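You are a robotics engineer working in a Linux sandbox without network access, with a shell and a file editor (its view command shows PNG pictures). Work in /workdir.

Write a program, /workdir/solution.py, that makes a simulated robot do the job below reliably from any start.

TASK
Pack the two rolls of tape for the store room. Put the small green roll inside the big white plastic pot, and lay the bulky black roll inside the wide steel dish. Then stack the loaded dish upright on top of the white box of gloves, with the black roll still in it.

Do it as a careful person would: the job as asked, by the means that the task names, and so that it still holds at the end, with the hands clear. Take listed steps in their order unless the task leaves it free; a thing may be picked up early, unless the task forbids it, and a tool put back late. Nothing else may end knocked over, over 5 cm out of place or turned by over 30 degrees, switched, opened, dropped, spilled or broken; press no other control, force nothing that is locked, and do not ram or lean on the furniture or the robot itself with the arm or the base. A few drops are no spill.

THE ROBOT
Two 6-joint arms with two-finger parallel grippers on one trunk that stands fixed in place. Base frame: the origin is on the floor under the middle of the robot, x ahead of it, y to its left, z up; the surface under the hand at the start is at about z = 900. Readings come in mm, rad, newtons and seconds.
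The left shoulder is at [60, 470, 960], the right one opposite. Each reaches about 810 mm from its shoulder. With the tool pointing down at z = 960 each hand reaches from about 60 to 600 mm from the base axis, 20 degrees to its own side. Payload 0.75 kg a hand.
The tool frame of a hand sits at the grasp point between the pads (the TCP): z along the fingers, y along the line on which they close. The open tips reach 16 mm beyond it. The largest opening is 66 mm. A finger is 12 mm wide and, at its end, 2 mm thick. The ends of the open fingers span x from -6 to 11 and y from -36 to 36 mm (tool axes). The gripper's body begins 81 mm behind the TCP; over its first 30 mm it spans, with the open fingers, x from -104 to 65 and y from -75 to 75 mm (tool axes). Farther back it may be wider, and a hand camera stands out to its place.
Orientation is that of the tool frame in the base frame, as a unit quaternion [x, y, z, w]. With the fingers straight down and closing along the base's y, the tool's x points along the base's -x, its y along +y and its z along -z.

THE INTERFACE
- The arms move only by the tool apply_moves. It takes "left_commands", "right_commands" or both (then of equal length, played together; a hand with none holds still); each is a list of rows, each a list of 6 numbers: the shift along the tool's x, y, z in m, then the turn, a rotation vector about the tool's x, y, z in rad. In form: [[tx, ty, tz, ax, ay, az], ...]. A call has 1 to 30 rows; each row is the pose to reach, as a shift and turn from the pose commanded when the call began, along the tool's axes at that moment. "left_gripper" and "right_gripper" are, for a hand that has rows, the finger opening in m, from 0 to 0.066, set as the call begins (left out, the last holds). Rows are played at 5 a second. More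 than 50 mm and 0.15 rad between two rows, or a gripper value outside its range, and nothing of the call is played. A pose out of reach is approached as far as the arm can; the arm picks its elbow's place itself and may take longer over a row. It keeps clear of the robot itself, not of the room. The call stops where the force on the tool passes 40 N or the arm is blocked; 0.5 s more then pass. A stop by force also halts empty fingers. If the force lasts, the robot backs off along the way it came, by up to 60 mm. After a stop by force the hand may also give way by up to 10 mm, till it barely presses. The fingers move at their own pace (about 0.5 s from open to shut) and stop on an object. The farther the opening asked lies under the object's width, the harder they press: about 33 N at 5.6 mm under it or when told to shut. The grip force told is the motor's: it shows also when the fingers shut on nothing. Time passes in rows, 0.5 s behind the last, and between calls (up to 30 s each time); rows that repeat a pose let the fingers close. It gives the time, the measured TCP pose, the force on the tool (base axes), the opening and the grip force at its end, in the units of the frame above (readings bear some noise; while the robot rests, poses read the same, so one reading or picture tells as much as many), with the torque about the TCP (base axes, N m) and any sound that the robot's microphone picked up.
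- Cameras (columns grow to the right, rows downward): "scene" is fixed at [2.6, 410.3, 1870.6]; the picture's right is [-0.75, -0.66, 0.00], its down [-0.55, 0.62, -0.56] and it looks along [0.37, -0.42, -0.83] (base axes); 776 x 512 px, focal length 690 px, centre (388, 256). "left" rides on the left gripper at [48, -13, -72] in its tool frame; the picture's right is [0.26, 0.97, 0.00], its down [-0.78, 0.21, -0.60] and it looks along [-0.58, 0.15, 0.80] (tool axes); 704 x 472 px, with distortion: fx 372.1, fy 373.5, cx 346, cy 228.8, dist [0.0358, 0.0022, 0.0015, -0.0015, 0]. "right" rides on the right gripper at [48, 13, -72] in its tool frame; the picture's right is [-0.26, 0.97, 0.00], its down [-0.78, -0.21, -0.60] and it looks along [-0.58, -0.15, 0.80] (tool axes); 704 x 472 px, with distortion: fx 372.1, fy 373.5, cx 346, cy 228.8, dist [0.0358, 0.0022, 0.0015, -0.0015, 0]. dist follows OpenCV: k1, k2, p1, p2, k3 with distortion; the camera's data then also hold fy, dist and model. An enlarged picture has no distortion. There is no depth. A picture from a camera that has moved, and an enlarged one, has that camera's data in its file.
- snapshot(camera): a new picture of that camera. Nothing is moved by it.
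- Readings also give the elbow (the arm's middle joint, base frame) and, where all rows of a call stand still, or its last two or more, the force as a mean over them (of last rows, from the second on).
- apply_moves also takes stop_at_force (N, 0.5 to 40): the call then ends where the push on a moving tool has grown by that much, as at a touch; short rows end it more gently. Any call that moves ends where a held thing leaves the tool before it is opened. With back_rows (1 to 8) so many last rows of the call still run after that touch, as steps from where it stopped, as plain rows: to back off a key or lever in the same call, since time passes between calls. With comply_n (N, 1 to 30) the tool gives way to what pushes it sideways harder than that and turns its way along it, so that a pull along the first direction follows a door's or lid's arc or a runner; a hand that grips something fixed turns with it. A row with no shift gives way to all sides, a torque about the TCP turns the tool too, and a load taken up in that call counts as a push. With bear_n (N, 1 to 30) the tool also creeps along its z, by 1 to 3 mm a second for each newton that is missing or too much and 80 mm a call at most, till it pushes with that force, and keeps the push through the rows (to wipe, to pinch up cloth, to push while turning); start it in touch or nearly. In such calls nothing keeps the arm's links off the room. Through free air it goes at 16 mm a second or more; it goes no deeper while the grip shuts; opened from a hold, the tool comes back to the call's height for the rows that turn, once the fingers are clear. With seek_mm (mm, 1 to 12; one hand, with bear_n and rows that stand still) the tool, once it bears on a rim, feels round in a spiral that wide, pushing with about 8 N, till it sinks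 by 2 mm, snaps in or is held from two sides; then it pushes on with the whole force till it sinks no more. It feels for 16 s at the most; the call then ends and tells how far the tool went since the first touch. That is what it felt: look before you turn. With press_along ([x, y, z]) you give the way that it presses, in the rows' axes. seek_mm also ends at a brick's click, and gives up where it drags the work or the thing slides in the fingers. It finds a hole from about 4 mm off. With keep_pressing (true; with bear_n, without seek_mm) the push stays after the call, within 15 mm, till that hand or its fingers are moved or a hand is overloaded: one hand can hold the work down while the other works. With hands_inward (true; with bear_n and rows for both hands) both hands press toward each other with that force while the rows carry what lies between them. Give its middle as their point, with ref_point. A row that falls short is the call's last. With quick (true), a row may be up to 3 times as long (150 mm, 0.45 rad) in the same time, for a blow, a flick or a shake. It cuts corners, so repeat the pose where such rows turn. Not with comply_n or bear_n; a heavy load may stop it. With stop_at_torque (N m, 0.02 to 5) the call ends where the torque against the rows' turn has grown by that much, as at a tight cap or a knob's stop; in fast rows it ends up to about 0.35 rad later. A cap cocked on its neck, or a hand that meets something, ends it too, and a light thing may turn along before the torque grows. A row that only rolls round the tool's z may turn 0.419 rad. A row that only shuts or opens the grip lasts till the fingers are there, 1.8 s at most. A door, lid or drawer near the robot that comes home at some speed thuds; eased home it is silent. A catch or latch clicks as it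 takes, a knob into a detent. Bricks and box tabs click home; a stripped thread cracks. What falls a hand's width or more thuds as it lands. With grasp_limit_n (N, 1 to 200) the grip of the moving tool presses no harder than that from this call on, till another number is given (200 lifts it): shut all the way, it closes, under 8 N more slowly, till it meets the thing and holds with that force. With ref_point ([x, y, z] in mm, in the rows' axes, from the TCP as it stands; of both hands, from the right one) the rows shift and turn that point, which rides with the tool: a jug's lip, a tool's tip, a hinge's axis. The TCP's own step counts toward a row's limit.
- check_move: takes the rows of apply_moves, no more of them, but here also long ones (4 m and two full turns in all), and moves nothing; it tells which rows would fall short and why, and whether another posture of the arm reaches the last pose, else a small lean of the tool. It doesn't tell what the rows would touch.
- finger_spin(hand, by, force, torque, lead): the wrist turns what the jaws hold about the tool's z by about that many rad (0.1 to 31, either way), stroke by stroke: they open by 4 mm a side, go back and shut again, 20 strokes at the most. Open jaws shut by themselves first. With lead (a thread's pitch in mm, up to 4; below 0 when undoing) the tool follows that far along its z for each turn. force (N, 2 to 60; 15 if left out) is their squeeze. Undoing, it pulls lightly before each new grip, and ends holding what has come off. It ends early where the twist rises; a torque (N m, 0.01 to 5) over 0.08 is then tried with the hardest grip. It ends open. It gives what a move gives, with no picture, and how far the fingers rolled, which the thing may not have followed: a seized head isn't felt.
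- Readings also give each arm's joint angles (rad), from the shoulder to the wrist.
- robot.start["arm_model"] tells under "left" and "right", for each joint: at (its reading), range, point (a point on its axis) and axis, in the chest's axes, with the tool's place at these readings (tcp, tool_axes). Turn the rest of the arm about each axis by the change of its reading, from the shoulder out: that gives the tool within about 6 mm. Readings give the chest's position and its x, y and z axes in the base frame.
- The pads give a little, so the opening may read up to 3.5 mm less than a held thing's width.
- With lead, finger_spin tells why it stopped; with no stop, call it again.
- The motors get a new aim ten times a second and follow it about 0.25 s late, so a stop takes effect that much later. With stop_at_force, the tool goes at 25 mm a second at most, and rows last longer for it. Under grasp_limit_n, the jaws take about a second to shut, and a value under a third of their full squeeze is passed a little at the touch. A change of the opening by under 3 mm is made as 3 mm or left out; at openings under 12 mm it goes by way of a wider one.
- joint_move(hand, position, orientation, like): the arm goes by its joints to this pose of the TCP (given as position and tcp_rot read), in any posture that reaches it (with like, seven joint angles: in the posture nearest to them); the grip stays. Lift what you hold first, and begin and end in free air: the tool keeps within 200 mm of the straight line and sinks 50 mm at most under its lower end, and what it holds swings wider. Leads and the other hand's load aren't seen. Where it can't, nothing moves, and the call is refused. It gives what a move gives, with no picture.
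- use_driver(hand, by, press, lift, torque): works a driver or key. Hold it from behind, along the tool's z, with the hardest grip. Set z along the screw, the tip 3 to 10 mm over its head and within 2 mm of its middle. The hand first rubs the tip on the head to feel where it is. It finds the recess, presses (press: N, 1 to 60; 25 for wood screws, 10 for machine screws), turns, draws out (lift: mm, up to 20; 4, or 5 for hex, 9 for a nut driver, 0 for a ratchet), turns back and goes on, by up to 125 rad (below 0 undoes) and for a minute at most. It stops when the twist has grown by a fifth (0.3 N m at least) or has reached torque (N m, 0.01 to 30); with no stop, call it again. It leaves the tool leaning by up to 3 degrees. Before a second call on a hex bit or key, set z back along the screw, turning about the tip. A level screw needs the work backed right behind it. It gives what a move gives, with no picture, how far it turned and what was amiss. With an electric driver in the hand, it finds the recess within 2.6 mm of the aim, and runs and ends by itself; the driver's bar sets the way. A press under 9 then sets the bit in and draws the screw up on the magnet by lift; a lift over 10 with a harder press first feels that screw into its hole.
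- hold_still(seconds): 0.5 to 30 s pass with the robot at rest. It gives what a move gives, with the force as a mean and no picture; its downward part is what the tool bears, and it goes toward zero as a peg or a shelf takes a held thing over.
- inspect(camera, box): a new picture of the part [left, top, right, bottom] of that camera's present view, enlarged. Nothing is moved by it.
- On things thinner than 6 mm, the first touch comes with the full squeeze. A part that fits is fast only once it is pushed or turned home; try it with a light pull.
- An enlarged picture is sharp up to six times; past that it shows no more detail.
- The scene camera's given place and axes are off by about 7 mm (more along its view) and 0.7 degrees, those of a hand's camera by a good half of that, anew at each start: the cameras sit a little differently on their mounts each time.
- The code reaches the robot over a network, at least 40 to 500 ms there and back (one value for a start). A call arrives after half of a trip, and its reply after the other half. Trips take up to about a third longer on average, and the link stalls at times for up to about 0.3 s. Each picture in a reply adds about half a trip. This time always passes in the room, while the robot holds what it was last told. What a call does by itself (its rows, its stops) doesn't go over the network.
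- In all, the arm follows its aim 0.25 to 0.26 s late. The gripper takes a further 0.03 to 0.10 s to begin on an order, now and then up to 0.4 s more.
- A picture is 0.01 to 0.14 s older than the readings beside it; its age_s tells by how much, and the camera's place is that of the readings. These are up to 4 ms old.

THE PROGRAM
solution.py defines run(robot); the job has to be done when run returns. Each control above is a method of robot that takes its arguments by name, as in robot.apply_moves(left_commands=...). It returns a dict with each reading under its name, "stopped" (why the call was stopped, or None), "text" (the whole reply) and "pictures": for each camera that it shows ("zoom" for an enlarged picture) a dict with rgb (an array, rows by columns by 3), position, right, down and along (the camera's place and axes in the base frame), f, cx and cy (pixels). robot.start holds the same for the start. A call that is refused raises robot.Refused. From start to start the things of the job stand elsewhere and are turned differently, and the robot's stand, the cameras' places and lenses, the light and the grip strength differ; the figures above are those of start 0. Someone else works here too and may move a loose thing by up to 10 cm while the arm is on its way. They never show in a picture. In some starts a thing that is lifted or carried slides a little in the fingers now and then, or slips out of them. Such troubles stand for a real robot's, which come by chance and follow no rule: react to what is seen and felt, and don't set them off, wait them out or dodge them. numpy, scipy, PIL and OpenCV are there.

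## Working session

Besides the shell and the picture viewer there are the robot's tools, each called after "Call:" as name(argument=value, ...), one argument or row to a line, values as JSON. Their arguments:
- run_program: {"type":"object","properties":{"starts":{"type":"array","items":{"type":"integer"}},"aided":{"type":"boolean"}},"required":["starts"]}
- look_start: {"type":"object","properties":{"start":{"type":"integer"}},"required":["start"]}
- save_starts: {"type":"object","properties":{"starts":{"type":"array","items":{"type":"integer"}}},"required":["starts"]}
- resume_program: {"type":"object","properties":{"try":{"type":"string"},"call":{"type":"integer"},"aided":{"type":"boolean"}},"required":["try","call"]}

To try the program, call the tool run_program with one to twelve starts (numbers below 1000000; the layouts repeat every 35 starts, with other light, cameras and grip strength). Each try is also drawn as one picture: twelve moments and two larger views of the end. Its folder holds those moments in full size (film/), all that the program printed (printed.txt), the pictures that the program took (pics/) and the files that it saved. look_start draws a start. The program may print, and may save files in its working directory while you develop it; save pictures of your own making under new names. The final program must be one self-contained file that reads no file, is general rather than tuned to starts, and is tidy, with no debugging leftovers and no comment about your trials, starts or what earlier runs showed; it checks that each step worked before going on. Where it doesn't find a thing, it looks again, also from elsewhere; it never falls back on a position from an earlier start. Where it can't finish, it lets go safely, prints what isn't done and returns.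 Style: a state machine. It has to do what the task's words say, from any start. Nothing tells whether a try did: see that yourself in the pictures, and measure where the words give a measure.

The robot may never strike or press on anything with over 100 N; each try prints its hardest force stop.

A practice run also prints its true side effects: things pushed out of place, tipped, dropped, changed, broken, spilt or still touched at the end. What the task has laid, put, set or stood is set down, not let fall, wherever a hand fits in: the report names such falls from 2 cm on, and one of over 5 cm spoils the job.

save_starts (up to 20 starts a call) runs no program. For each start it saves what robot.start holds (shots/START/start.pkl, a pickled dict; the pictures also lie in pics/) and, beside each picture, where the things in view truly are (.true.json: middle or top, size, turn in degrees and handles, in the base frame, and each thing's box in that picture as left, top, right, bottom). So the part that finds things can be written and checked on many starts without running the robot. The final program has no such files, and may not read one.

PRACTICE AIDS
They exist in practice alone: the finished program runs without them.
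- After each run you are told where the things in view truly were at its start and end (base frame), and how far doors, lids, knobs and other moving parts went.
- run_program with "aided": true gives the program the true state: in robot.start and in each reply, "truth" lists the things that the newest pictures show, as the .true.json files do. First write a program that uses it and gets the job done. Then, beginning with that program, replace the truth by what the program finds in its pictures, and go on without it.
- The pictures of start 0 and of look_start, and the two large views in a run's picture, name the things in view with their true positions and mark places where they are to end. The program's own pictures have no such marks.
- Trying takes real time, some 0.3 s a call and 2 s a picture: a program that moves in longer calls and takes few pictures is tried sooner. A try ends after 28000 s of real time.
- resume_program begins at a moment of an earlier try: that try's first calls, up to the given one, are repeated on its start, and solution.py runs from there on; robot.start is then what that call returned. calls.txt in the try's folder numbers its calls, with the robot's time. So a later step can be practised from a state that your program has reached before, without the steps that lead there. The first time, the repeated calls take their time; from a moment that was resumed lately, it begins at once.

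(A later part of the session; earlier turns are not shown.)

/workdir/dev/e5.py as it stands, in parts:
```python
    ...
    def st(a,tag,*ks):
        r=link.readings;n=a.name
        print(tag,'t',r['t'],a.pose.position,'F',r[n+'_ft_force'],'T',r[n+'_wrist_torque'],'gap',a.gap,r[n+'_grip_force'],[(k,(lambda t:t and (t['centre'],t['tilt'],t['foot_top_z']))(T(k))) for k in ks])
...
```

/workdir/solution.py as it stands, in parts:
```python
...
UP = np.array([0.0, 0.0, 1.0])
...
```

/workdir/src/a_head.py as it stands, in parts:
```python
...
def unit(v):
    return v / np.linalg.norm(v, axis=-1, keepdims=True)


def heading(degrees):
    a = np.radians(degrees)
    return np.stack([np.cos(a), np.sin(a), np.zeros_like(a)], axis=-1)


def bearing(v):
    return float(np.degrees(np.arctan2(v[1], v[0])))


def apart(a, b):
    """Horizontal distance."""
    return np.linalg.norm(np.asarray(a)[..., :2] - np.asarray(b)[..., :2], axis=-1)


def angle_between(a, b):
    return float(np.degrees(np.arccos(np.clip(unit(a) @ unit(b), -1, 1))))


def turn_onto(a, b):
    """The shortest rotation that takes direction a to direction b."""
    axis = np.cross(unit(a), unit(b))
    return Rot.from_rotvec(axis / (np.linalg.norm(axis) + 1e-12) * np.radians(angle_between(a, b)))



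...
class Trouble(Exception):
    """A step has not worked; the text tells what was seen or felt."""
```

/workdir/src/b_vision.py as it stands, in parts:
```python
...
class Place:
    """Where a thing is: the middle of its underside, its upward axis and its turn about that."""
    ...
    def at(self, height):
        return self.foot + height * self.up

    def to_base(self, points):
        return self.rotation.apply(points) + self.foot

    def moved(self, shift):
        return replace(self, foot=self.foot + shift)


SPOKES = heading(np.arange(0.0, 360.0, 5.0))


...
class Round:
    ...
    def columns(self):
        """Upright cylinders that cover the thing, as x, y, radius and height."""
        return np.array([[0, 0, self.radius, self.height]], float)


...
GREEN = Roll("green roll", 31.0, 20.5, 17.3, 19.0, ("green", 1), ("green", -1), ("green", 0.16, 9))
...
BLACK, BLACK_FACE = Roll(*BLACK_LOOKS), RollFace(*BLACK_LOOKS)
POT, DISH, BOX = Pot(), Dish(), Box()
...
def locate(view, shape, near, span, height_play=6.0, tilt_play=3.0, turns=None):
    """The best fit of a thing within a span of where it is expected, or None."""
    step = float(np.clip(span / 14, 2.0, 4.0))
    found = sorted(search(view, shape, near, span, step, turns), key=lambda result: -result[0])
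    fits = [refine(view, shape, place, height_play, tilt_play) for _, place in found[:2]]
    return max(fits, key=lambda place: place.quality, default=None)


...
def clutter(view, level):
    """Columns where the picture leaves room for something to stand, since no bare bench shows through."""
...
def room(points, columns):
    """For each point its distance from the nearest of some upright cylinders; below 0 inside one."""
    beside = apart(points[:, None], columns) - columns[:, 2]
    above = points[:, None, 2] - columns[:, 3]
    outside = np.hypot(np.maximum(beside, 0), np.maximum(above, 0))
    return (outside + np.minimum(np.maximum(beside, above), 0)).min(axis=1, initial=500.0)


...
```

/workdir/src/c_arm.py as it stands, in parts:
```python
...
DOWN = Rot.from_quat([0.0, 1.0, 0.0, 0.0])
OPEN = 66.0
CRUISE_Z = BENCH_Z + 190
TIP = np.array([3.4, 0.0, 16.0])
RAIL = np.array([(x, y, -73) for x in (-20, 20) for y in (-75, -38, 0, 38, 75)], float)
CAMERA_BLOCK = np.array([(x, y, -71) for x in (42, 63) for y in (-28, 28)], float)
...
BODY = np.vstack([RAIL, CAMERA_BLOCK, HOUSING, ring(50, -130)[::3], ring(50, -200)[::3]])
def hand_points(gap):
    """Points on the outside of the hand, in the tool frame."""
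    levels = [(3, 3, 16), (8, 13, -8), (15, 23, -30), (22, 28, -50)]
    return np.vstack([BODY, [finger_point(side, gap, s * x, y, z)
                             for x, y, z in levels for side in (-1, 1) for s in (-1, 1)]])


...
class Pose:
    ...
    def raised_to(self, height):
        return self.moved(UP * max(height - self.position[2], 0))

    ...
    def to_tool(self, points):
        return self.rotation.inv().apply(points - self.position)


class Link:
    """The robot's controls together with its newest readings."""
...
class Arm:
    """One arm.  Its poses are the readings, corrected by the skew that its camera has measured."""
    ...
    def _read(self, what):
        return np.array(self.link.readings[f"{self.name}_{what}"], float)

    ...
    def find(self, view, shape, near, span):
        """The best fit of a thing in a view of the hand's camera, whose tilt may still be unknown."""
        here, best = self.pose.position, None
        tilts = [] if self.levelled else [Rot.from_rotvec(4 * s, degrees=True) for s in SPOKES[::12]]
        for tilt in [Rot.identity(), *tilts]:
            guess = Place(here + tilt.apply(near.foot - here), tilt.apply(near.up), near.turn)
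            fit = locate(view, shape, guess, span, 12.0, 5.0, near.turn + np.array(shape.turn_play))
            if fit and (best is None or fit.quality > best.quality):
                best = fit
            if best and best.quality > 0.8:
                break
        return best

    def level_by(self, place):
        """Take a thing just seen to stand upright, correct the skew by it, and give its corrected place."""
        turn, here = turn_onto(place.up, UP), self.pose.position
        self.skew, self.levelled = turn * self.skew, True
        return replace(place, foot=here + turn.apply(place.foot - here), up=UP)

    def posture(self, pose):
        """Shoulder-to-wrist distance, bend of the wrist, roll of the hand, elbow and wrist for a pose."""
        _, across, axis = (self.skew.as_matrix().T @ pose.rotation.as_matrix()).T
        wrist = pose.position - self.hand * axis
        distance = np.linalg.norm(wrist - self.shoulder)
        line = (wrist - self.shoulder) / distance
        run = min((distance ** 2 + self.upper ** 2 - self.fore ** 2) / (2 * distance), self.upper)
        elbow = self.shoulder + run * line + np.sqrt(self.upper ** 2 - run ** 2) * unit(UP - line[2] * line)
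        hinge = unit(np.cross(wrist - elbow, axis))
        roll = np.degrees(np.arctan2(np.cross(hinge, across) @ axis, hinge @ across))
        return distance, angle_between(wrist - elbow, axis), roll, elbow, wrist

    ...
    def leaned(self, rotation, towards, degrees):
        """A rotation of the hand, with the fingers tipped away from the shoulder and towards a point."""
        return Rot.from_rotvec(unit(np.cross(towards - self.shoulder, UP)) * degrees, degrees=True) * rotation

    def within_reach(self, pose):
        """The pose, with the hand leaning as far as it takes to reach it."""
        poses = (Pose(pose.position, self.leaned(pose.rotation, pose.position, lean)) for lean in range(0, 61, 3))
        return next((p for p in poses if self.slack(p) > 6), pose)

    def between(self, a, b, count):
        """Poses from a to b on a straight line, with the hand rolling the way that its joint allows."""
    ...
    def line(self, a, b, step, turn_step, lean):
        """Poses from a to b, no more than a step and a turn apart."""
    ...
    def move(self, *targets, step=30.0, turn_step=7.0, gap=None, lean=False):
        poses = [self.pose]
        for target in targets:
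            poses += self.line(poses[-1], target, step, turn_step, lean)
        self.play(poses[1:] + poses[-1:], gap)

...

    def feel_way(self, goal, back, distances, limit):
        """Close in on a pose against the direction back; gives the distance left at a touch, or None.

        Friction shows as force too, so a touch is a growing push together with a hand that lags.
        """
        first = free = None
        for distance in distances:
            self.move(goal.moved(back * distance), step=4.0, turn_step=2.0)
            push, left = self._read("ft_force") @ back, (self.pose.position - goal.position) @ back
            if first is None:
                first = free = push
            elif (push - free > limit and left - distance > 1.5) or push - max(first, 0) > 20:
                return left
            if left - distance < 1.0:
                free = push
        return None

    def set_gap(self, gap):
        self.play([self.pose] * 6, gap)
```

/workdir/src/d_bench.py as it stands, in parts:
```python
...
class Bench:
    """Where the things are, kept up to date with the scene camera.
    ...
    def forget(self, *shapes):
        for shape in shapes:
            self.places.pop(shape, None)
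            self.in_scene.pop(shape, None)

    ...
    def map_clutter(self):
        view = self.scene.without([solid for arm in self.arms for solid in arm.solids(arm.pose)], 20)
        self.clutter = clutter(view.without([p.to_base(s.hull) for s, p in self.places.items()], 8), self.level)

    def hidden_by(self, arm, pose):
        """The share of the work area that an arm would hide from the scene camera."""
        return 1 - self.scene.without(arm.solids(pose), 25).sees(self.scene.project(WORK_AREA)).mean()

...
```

```bash
cd /workdir; python - <<'E'
s=open('src/c_arm.py').read()
a=s.index('    def feel_way');b=s.index('    def set_gap')
s=s[:a]+'''    def feel_way(self, poses, back, limit):
        """Go through poses that lead against the direction back; tells whether a touch has ended that.

        Friction shows as force too, so a touch is a growing push together with a hand that lags.
        """
        first = free = None
        for pose in poses:
            self.move(pose, step=5.0, turn_step=2.0)
            push, lag = self._read("ft_force") @ back, (self.pose.position - pose.position) @ back
            if first is None:
                first = free = push
            elif (push - free > limit and lag > 1.5) or push - max(first, 0) > 20:
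                return True
            if lag < 1.0:
                free = push
        return False

'''+s[b:]
a=s.index('    def level_by');b=s.index('    def posture')
s=s[:a]+'''    def level_by(self, up):
        """Correct the skew by a direction just seen that is known to be upward; gives the correction."""
        turn = turn_onto(up, UP)
        self.skew, self.levelled = turn * self.skew, True
        return turn

'''+s[b:]
s=s.replace("guess = Place(here + tilt.apply(near.foot - here), tilt.apply(near.up), near.turn)\n            fit = locate(view, shape, guess, span,","fit = locate(view, shape, near.swung(tilt, here), span,")
open('src/c_arm.py','w').write(s)
s=open('src/b_vision.py').read()
s=s.replace('''        return replace(self, foot=self.foot + shift)
''','''        return replace(self, foot=self.foot + shift)

    def swung(self, turn, about):
        return replace(self, foot=about + turn.apply(self.foot - about), up=turn.apply(self.up))
''')
open('src/b_vision.py','w').write(s)
E
cat > src/e_plan.py <<'E'


# ----------------------------------------------------------------------------------- errands

AZIMUTHS = range(0, 360, 15)
PITCHES = (0, -12, 12, -24, 24, -36, 36)


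@dataclass(frozen=True)
class Stance:
    """Where on a round wall the hand stands, which finger is outside, and how it leans along the wall."""
    azimuth: float
    side: int
    pitch: float


@dataclass(frozen=True)
class Grip:
    """A pinch on the wall of a round thing, with one finger inside and one outside."""
    radius: float
    height: float
    depth: float
    flare: float
    slope: float
    wall: float
    entry_gap: float
    release_gap: float

    def rotation(self, stance):
        outward, flare = heading(stance.azimuth), np.radians(self.flare)
        along = -np.cos(flare) * UP - np.sin(flare) * outward
        across = stance.side * (np.cos(flare) * outward - np.sin(flare) * UP)
        upright = Rot.from_matrix(np.column_stack([np.cross(across, along), across, along]))
        return upright * Rot.from_euler("y", stance.pitch, degrees=True)

    def back(self, stance):
        """The direction in which the fingers slide off the wall."""
        return unit(UP + np.tan(np.radians(self.slope)) * heading(stance.azimuth))

    def pose(self, place, stance, off=0.0):
        tilt = turn_onto(UP, place.up)
        rotation = tilt * self.rotation(stance)
        pinch = self.radius * heading(stance.azimuth) + self.height * UP + off * self.back(stance)
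        return Pose(place.foot + tilt.apply(pinch) - rotation.apply(TIP - self.depth / 2 * UP), rotation)

    def holds(self, gap):
        return 0.5 * self.wall < gap < self.wall + 5


class Errand:
    """Taking a thing to a target and leaving it there.

    The descent lists the heights over the final pose that the hand feels its way through.
    """
    may_lean, speed, touch_limit = False, 18.0, 6.0

    def stances(self, picked):
        return [replace(picked, azimuth=azimuth) for azimuth in AZIMUTHS]

    def pose(self, arm, target, stance, height):
        return self.grip.pose(Place(target.foot + (self.rest + height) * UP, UP), stance)

    def way_out(self, arm, target, stance):
        return [arm.pose.moved(self.grip.back(stance) * (self.grip.depth + 30))]

    def arrived(self, touched, left):
        return touched and left < self.early


class GreenIntoPot(Errand):
    """The hand goes in till its body is just over the rim, which is as deep as it fits."""
    words = "putting the green roll inside the pot"
    thing, target, may_lean = GREEN, POT, True
    grip = Grip(radius=24.2, height=13.5, depth=11, flare=0, slope=0, wall=13.4, entry_gap=38, release_gap=24)
    hover, descent, early = 125, (112, 102, 92, 82, 60, 40, 24, 14, 8, 4, 0), 12

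    def stances(self, picked):
        return [Stance(azimuth, picked.side, pitch) for azimuth in AZIMUTHS for pitch in (0, -7, 7, -14, 14, -22, 22)]

    def pose(self, arm, target, stance, height):
        rotation = self.grip.rotation(stance)
        depth = rotation.apply(np.vstack([RAIL, CAMERA_BLOCK]))[:, 2].min()
        level = target.foot[2] + POT.height + 1.5 - depth + height
        middle = np.array([TIP[0], -12.0 * stance.side, np.interp(height, (0, 100), (-15, 12))])

        def centred(rotation):
            return Pose(np.append((target.foot - rotation.apply(middle))[:2], level), rotation)

        return centred(arm.within_reach(centred(rotation)).rotation if height else rotation)

    def way_out(self, arm, target, stance):
        return [self.pose(arm, target, stance, height) for height in (20, 50, 85, self.hover)]

    def arrived(self, touched, left):
        return left < self.early


class BlackIntoDish(Errand):
    words = "laying the black roll inside the dish"
    thing, target, rest = BLACK, DISH, DISH.floor
    grip = Grip(radius=47.7, height=35.5, depth=25, flare=0, slope=0, wall=18.9, entry_gap=44, release_gap=30)
    hover, descent, early = 56, (40, 31, 25, 19, 14, 10, 7, 4, 1, -2, -5, -8, -11, -14), 10


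class DishOntoBox(Errand):
    """The hand flares out more than the wall does, which makes up for the sag of the loaded dish."""
    words = "stacking the loaded dish on the box of gloves"
    thing, target, rest, speed, touch_limit = DISH, BOX, BOX.height, 14.0, 7.0
    grip = Grip(radius=70.3, height=32.5, depth=20, flare=26, slope=19, wall=2.4, entry_gap=14, release_gap=15)
    hover, descent, early = 42, (27, 20, 15, 11, 8, 5, 2, -1, -4, -7, -10, -13, -16, -19), 18


# ---------------------------------------------------------------------------------- planning

IMPOSSIBLE = 1000.0
SIGHT = unit(np.array([-0.32, 0.0, 0.95]))


class Planner:
    """Chooses poses and routes of one arm by their cost in reach and in room."""

    def __init__(self, bench, arm):
        self.bench, self.arm = bench, arm

    def cost(self, poses, points, known):
        total = 0.0
        for pose in poses:
            slack = self.arm.slack(pose)
            outline = pose.to_base(points)
            clear = room(outline, known).min()
            nearby = self.bench.clutter[apart(self.bench.clutter, pose.position) < 200]
            total += (0.4 * max(25 - slack, 0) + 0.06 * max(30 - clear, 0) ** 2
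                      + 0.05 * np.maximum(15 - room(outline, nearby), 0).sum()
                      + IMPOSSIBLE * (slack < 0 or clear < 0))
        return total

    def placing(self, errand, picked, load=np.zeros((0, 3))):
        """The cost and the stance for leaving a thing that was picked in a stance."""
        target = self.bench.places[errand.target]
        points = np.vstack([hand_points(errand.grip.release_gap), load])
        known = self.bench.columns(without=(errand.target, errand.thing, BLACK))

        def cost(stance):
            low = errand.pose(self.arm, target, stance, 0)
            if self.arm.slack(low) < 0:
                return 3 * IMPOSSIBLE
            turn = abs((stance.azimuth - picked.azimuth + 180) % 360 - 180)
            high = errand.pose(self.arm, target, stance, errand.hover)
            return self.cost([low, high], points, known) + 0.02 * turn + 1.5 * (low.position[2] - lowest)

        stances = errand.stances(picked)
        lowest = errand.pose(self.arm, target, stances[0], 0).position[2]
        return min(((cost(stance), stance) for stance in stances), key=lambda option: option[0])

    def picking(self, errand):
        """The cost and the stance for picking a thing, with that of leaving it at the target included."""
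        grip, place = errand.grip, self.bench.places[errand.thing]
        known = self.bench.columns(without=(BLACK, DISH) if errand.thing is DISH else (errand.thing,))
        narrow, wide = hand_points(grip.entry_gap), hand_points(OPEN)

        def cost(stance):
            low, hover = grip.pose(place, stance), grip.pose(place, stance, grip.depth + 30)
            if self.arm.slack(low) < 0:
                return 3 * IMPOSSIBLE
            higher = self.arm.within_reach(hover.moved(60 * UP))
            return self.cost([low], narrow, known) + self.cost([hover, higher], wide, known) + 0.35 * abs(stance.pitch)

        best = (np.inf, None)
        for pitch, side in product(PITCHES, (1, -1)):
            stances = [Stance(azimuth, side, pitch) for azimuth in AZIMUTHS]
            price, stance = min(((cost(stance), stance) for stance in stances), key=lambda option: option[0])
            if price < best[0]:
                best = min(best, (price + self.placing(errand, stance)[0], stance), key=lambda option: option[0])
        return best

    def viewpoint(self, shape, like):
        """A pose, turned about like a given one, from which the hand's camera has a clear view of a thing."""
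        top = self.bench.places[shape].at(shape.height)
        known = self.bench.columns(without=(BLACK, DISH, BOX) if shape in (BLACK, DISH, BOX) else (shape,))
        upright = turn_onto(like.apply(UP), -UP) * like
        options = []
        for turn, lean in product(range(-135, 181, 45), range(0, 50, 8)):
            rotation = self.arm.leaned(yaw(turn) * upright, top, lean)
            sight = rotation.apply(SIGHT)
            pose = Pose(top - sight * max(175, (CRUISE_Z - top[2]) / max(-sight[2], 0.4)), rotation)
            ray = np.linspace(top, pose.to_base(self.arm.camera.origin), 12)[2:]
            cost = (self.cost([pose], BODY, known) + np.maximum(30 - room(ray, known), 0).max()
                    + 0.05 * abs(turn) + 0.15 * lean + 0.4 * max(angle_between(sight, -UP) - 20, 0))
            options.append((cost, pose))
        return min(options, key=lambda option: option[0])[1]

    def route(self, errand, goal, load):
        """Waypoints that take a load to a goal as low and as straight as there is room for."""
        start, points = self.arm.pose, np.vstack([hand_points(errand.grip.wall), load])
        known = self.bench.columns(without=(errand.thing,))
        middle = self.arm.between(start, goal, 2)[0]
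        aside = np.cross(UP, heading(bearing(goal.position - start.position)))

        def reachable(pose):
            return self.arm.within_reach(pose) if errand.may_lean else pose

        options = []
        for rise, detour, stay_high in product((0, 30, 60, 90, 120), (0, -70, 70, -140, 140), (False, True)):
            height = max(start.position[2], goal.position[2]) + rise
            bias = 0.25 * rise + 0.06 * abs(detour)
            if (stay_high and not rise) or (options and bias > min(option[0] for option in options)):
                continue
            waypoints = [reachable(p.raised_to(height)) for p in (start, middle.moved(detour * aside), goal)]
            waypoints = waypoints[:2 + stay_high] + [goal]
            poses = [p for a, b in zip([start] + waypoints, waypoints)
                     for p in self.arm.line(a, b, 25.0, 20.0, errand.may_lean)]
            options.append((0.3 * self.cost(poses, points, known) + bias, waypoints))
        cost, waypoints = min(options, key=lambda option: option[0])
        if cost > IMPOSSIBLE:
            raise Trouble(f"there is no free way for the {errand.thing.name}")
        return waypoints

    def parking(self):
        """A pose beside the work area where the arm hides least from the scene camera."""
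        turns = [yaw(self.arm.side * swing) for swing in (0, 40, 80)]
        poses = [Pose(self.arm.shoulder + turn.apply([240.0, 0, 200]), turn * DOWN) for turn in turns]
        return min(poses, key=lambda pose: self.bench.hidden_by(self.arm, pose))
E
cat > dev/p1.py <<'E'
import pickle,json,sys,glob,time
exec(''.join(open(f).read() for f in sorted(glob.glob('/workdir/src/[a-e]_*.py'))))
np.set_printoptions(suppress=True,precision=0,linewidth=200)
NAMES={GREEN:'insulating tape',POT:'waste water pot',BLACK:'duct tape',DISH:'steel parts dish',BOX:'box of nitrile gloves'}
def alltruth(s):
    T={}
    for f in glob.glob(f'/workdir/shots/{s}/pics/*.true.json'):
        for t in json.load(open(f))['things']: T[t['name']]=t
    return T
def cols(T):
    C=[]
    for n,t in T.items():
        if n in NAMES.values() or 'foot_top_z' not in t: continue
        sx,sy=t['size'][:2];r=min(sx,sy)/2;R=yaw(t['yaw'])
        for a in np.linspace(-1,1,5):
            p=R.apply([a*(sx/2-r),a*(sy/2-r),0])+t['centre']; C.append([p[0],p[1],r,t['foot_top_z'][1]])
    return np.array(C)
class Rb: pass
def setup(s):
    rb=Rb();rb.start=pickle.load(open(f'/workdir/shots/{s}/start.pkl','rb'));link=Link(rb);arms=[Arm(link,n) for n in('left','right')]
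    b=Bench(link,arms);T=alltruth(s)
    if 'insulating tape' not in T: return None
    b.places={k:Place(np.array([*T[v]['centre'][:2],900.]),UP,T[v]['yaw'] if k is BOX else 0) for k,v in NAMES.items()}
    true=dict(b.places)
    f=locate(b.scene,BOX,true[BOX],44,3,.5);b.shift=(true[BOX].foot-f.foot)*[1,1,0];b.scene.origin+=b.shift
    b.map_clutter()
    return link,arms,b,cols(T)
if __name__=='__main__':
  for s in [int(a) for a in sys.argv[1:]]:
    r=setup(s)
    if r is None: print(s,'no green');continue
    link,arms,b,C=r;out=[];t=time.process_time()
    for e in (GreenIntoPot(),BlackIntoDish(),DishOntoBox()):
        opts=[(*Planner(b,a).picking(e),a) for a in arms];c,st,a=min(opts,key=lambda o:o[0]);pl=Planner(b,a)
        place=b.places[e.thing];low=e.grip.pose(place,st);hov=e.grip.pose(place,st,e.grip.depth+30)
        load=low.to_tool(place.to_base(e.thing.hull));c2,st2=pl.placing(e,st,load);tg=b.places[e.target]
        goal=e.pose(a,tg,st2,e.hover);fin=e.pose(a,tg,st2,0)
        K=b.columns(without=(BLACK,DISH) if e.thing is DISH else (e.thing,))
        pts=np.vstack([low.to_base(hand_points(e.grip.entry_gap)),hov.to_base(hand_points(66))])
        vp=pl.viewpoint(e.thing,low.rotation);vt=pl.viewpoint(e.target,fin.rotation)
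        start=low.moved(UP*30);keep=dict(link.readings)
        link.readings={**keep,a.name+'_position':start.position,a.name+'_tcp_rot':start.rotation.as_quat()}
        b.forget(e.thing); 
        if e.thing is DISH: b.forget(BLACK)
        try:
            w=pl.route(e,goal,load);ps=[p for u,v in zip([start]+w,w) for p in a.line(u,v,15,7,e.may_lean)];P=np.vstack([hand_points(10),load])
            rt='route z%d k%d c%d s%d'%(max(p.position[2] for p in ps),min(room(p.to_base(P),b.columns()).min() for p in ps),min(room(p.to_base(P),C).min() for p in ps),min(a.slack(p) for p in ps))
        except Trouble as x: rt='NOROUTE'
        link.readings=keep
        if e.thing is BLACK: b.places[BLACK]=tg.moved(UP*14)
        out.append('%s %3d p%3d/%3d k%2d c%3d s%3d/%3d vs%d %s'%(a.name[0],c,st.pitch,st2.pitch,min(room(pts,K).min(),99),room(pts,C).min(),min(a.slack(low),a.slack(hov)),min(a.slack(goal),a.slack(fin)),min(a.slack(vp),a.slack(vt)),rt))
    print('%2d'%s,' | '.join(out),'%.0fs'%(time.process_time()-t),flush=True)
E
export OMP_NUM_THREADS=1; python dev/p1.py $(seq 0 2 34) > view/t1a.txt 2>&1 & python dev/p1.py $(seq 1 2 33) > view/t1b.txt 2>&1; wait; cat view/t1[ab].txt | sort -n
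```

```text
 0 l   8 p 24/  0 k30 c  9 s 48/ 64 vs36 route z1085 k20 c30 s16 | r   1 p  0/  0 k89 c 84 s116/ 30 vs52 route z1009 k27 c97 s30 | l   0 p  0/  0 k42 c223 s 72/ 53 vs32 route z1045 k22 c119 s37 3s
 1 l  18 p 12/  0 k28 c  0 s 25/ 62 vs34 route z1085 k25 c16 s9 | r   1 p  0/  0 k99 c 97 s111/ 27 vs48 route z1009 k28 c76 s27 | l   1 p  0/  0 k48 c247 s 73/ 59 vs29 route z1045 k33 c150 s59 3s
 2 l   0 p  0/  0 k48 c 35 s119/ 85 vs21 route z1085 k31 c56 s56 | r   0 p  0/  0 k99 c 53 s138/ 25 vs32 route z1009 k28 c76 s25 | l   0 p  0/  0 k47 c283 s 77/ 53 vs25 route z1045 k41 c167 s53 3s
 3 l   1 p  0/  0 k49 c 18 s148/ 85 vs48 route z1085 k31 c29 s80 | r   0 p  0/  0 k99 c 66 s138/ 28 vs32 route z1009 k28 c85 s28 | l   0 p  0/  0 k44 c232 s 89/ 52 vs36 route z1045 k41 c123 s52 3s
 4 l  16 p-24/  0 k28 c 36 s 22/ 40 vs36 route z1085 k20 c38 s14 | r   0 p  0/  0 k85 c 82 s135/ 32 vs54 route z1009 k28 c98 s32 | r   0 p  0/  0 k99 c235 s 40/ 36 vs27 route z1045 k37 c153 s36 3s
 5 l  26 p-36/  0 k33 c 31 s 41/ 70 vs20 route z1085 k15 c41 s15 | r   0 p  0/  0 k99 c 41 s136/ 33 vs45 route z1009 k28 c68 s33 | r   0 p  0/  0 k99 c264 s 65/ 36 vs27 route z1045 k41 c188 s36 3s
 6 l   1 p  0/  0 k76 c 14 s 27/ 28 vs20 route z1085 k31 c34 s27 | r   1 p  0/  0 k61 c 81 s132/ 35 vs63 route z1009 k28 c94 s35 | l   0 p  0/  0 k30 c304 s 99/ 50 vs29 route z1045 k32 c141 s26 3s
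 7 l   0 p  0/  0 k32 c 37 s144/ 42 vs48 route z1085 k31 c60 s42 | r   0 p  0/  0 k66 c 79 s134/ 47 vs40 route z1009 k28 c55 s47 | l   0 p  0/  0 k30 c222 s 93/ 31 vs25 route z1045 k24 c114 s31 3s
 8 l   8 p-24/  0 k43 c 14 s 55/ 80 vs16 route z1085 k20 c46 s13 | r  13 p-36/-36 k99 c 85 s141/ 31 vs21 route z1010 k26 c90 s31 | l  13 p-36/-36 k99 c347 s 47/ 26 vs33 route z1046 k36 c224 s26 3s
 9 l  23 p 36/  0 k24 c 26 s 47/ 43 vs12 route z1085 k15 c29 s8 | r   0 p  0/  0 k99 c 71 s135/ 28 vs45 route z1009 k28 c89 s28 | l  15 p-24/-24 k99 c297 s 49/ 13 vs35 route z1046 k41 c175 s13 4s
10 l  22 p-24/  0 k29 c -6 s 51/ 31 vs44 route z1085 k20 c12 s9 | r   0 p  0/  0 k98 c 54 s137/ 36 vs27 route z1009 k28 c87 s36 | l   0 p  0/  0 k33 c289 s 54/ 37 vs35 route z1045 k27 c162 s18 3s
11 l   0 p  0/  0 k51 c 44 s148/ 84 vs39 route z1085 k31 c63 s80 | r   0 p  0/  0 k99 c 41 s132/ 40 vs44 route z1009 k28 c68 s40 | l   0 p  0/  0 k42 c310 s 97/ 62 vs19 route z1045 k41 c171 s62 3s
12 l   4 p-12/  0 k29 c 70 s 59/ 75 vs52 route z1085 k25 c81 s14 | r   1 p  0/  0 k40 c100 s109/ 26 vs51 route z1009 k28 c113 s26 | l  10 p 24/ 24 k79 c321 s 57/ 20 vs27 route z1044 k39 c167 s20 3s
13 l   4 p  0/  0 k36 c 27 s 30/ 49 vs33 route z1085 k31 c52 s13 | r   0 p  0/  0 k86 c131 s135/ 28 vs33 route z1009 k28 c155 s28 | r   0 p  0/  0 k99 c248 s 33/ 36 vs27 route z1045 k41 c182 s36 3s
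14 l   0 p  0/  0 k44 c 37 s133/ 87 vs27 route z1085 k31 c53 s68 | r   1 p  0/  0 k99 c 53 s133/ 38 vs41 route z1009 k28 c70 s38 | l   0 p  0/  0 k44 c349 s 85/ 62 vs19 route z1045 k41 c196 s62 3s
15 l   0 p  0/  0 k62 c 24 s105/ 48 vs47 route z1085 k31 c49 s44 | r   0 p  0/  0 k99 c 43 s136/ 39 vs47 route z1009 k28 c69 s39 | l   0 p  0/  0 k56 c288 s 77/ 27 vs27 route z1045 k35 c165 s27 3s
16 l   6 p  0/  0 k25 c108 s 36/ 60 vs21 route z1085 k29 c118 s9 | r   1 p  0/  0 k99 c 89 s132/ 33 vs53 route z1009 k28 c96 s33 | l  10 p-24/-24 k51 c321 s 45/ 18 vs30 route z1046 k41 c186 s18 3s
17 l  21 p-24/  0 k36 c475 s 42/ 59 vs18 route z1085 k20 c482 s11 | r   0 p  0/  0 k99 c 43 s109/ 26 vs30 route z1009 k28 c69 s26 | l   1 p  0/  0 k79 c294 s 40/ 26 vs35 route z1045 k30 c196 s25 3s
18 l  20 p-24/  0 k29 c 18 s 57/ 30 vs21 route z1085 k20 c37 s15 | r   0 p  0/  0 k99 c 20 s 77/ 43 vs23 route z1009 k28 c57 s43 | l  12 p-36/-36 k34 c260 s 29/ 34 vs26 route z1046 k25 c149 s34 3s
19 l   0 p  0/  0 k33 c 10 s122/ 26 vs41 route z1085 k31 c47 s26 | r   0 p  0/  0 k98 c 88 s137/ 41 vs58 route z1009 k28 c103 s41 | r   0 p  0/  0 k99 c232 s 81/ 36 vs27 route z1045 k41 c179 s36 3s
20 l   2 p  0/  0 k52 c  0 s 57/ 80 vs28 route z1085 k31 c23 s10 | r   0 p  0/  0 k83 c 92 s133/ 42 vs48 route z1009 k28 c83 s42 | l   0 p  0/  0 k42 c312 s103/ 68 vs25 route z1045 k40 c181 s66 3s
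21 l   8 p 12/  0 k28 c 17 s120/ 15 vs22 route z1085 k25 c43 s15 | r   0 p  0/  0 k93 c120 s136/ 25 vs32 route z1009 k28 c131 s25 | l  12 p-24/-24 k94 c249 s 70/ 18 vs30 route z1046 k37 c146 s18 4s
22 l   0 p  0/  0 k66 c 23 s 65/ 39 vs28 route z1085 k31 c35 s8 | r   3 p  0/  0 k99 c 67 s 29/ 20 vs28 route z1009 k28 c40 s20 | l   7 p 12/ 12 k36 c325 s112/ 21 vs48 route z1045 k19 c159 s21 3s
23 l   8 p 12/  0 k27 c 41 s 28/ 44 vs22 route z1085 k25 c58 s15 | r   0 p  0/  0 k95 c 58 s138/ 73 vs51 route z1009 k28 c79 s73 | r   1 p  0/  0 k79 c229 s 86/ 34 vs51 route z1045 k29 c60 s34 3s
24 l   8 p  0/  0 k28 c 23 s 36/ 79 vs33 route z1085 k29 c27 s10 | r   1 p  0/  0 k84 c129 s133/ 26 vs59 route z1009 k28 c140 s26 | l  10 p 24/ 24 k67 c224 s 70/ 20 vs26 route z1044 k39 c138 s20 3s
25 l  10 p 24/  0 k26 c 46 s 46/ 69 vs36 route z1085 k20 c48 s14 | r  10 p-24/-24 k99 c 99 s 59/ 25 vs20 route z1010 k26 c67 s25 | l   0 p  0/  0 k50 c289 s 84/ 55 vs19 route z1045 k37 c230 s55 3s
26 l   9 p 12/  7 k32 c 30 s 32/ 15 vs18 route z1086 k28 c57 s15 | r   0 p  0/  0 k99 c 64 s136/ 99 vs68 route z1009 k28 c85 s99 | r   1 p  0/  0 k53 c321 s122/ 24 vs36 route z1045 k29 c119 s24 4s
27 l   3 p  0/  7 k77 c 44 s139/ 21 vs20 route z1086 k29 c59 s21 | r   0 p  0/  0 k56 c 84 s137/116 vs71 route z1009 k28 c61 s116 | r   0 p  0/  0 k56 c293 s113/ 40 vs32 route z1045 k37 c152 s40 3s
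28 l  11 p-24/  0 k31 c 26 s 54/ 54 vs21 route z1085 k20 c43 s12 | r   0 p  0/  0 k74 c102 s129/ 31 vs56 route z1009 k28 c80 s31 | l  10 p 24/ 24 k44 c268 s 56/ 20 vs26 route z1044 k35 c154 s19 3s
29 l   0 p  0/  0 k62 c 39 s 53/ 78 vs15 route z1085 k31 c61 s6 | r   5 p 12/ 12 k74 c 68 s 90/ 26 vs25 route z1008 k19 c83 s26 | r   8 p 24/ 24 k99 c223 s 41/ 24 vs34 route z1044 k33 c145 s24 3s
30 l   0 p  0/  0 k53 c485 s149/ 77 vs15 route z1085 k31 c383 s77 | r   9 p 12/ 12 k57 c 11 s 53/ 18 vs49 route z1008 k25 c52 s18 | l   0 p  0/  0 k40 c282 s115/ 75 vs34 route z1045 k22 c193 s75 3s
31 l   0 p  0/  0 k38 c 47 s138/ 87 vs21 route z1085 k31 c66 s73 | r   5 p-12/-12 k99 c  8 s146/ 26 vs30 route z1009 k26 c48 s26 | l   0 p  0/  0 k30 c335 s 95/ 73 vs24 route z1045 k34 c164 s73 3s
32 l   3 p  0/  7 k51 c 40 s 66/ 21 vs29 route z1086 k29 c60 s21 | r   1 p  0/  0 k94 c 84 s106/ 34 vs22 route z1009 k28 c100 s34 | r  19 p 36/ 36 k99 c335 s 89/ 11 vs23 route z1043 k31 c200 s11 3s
33 l   0 p  0/  0 k27 c 23 s121/ 43 vs25 route z1085 k29 c67 s43 | r   8 p-24/-24 k99 c 46 s133/ 27 vs55 route z1010 k27 c62 s27 | l   9 p 12/ 12 k24 c309 s 73/ 22 vs44 route z1045 k33 c223 s22 3s
34 l   0 p  0/  0 k77 c 33 s150/ 64 vs48 route z1085 k31 c65 s64 | r   8 p 12/ 12 k96 c 66 s119/ 18 vs54 route z1008 k24 c82 s18 | l   1 p  0/  0 k44 c282 s115/ 51 vs34 route z1045 k22 c147 s30 3s
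```

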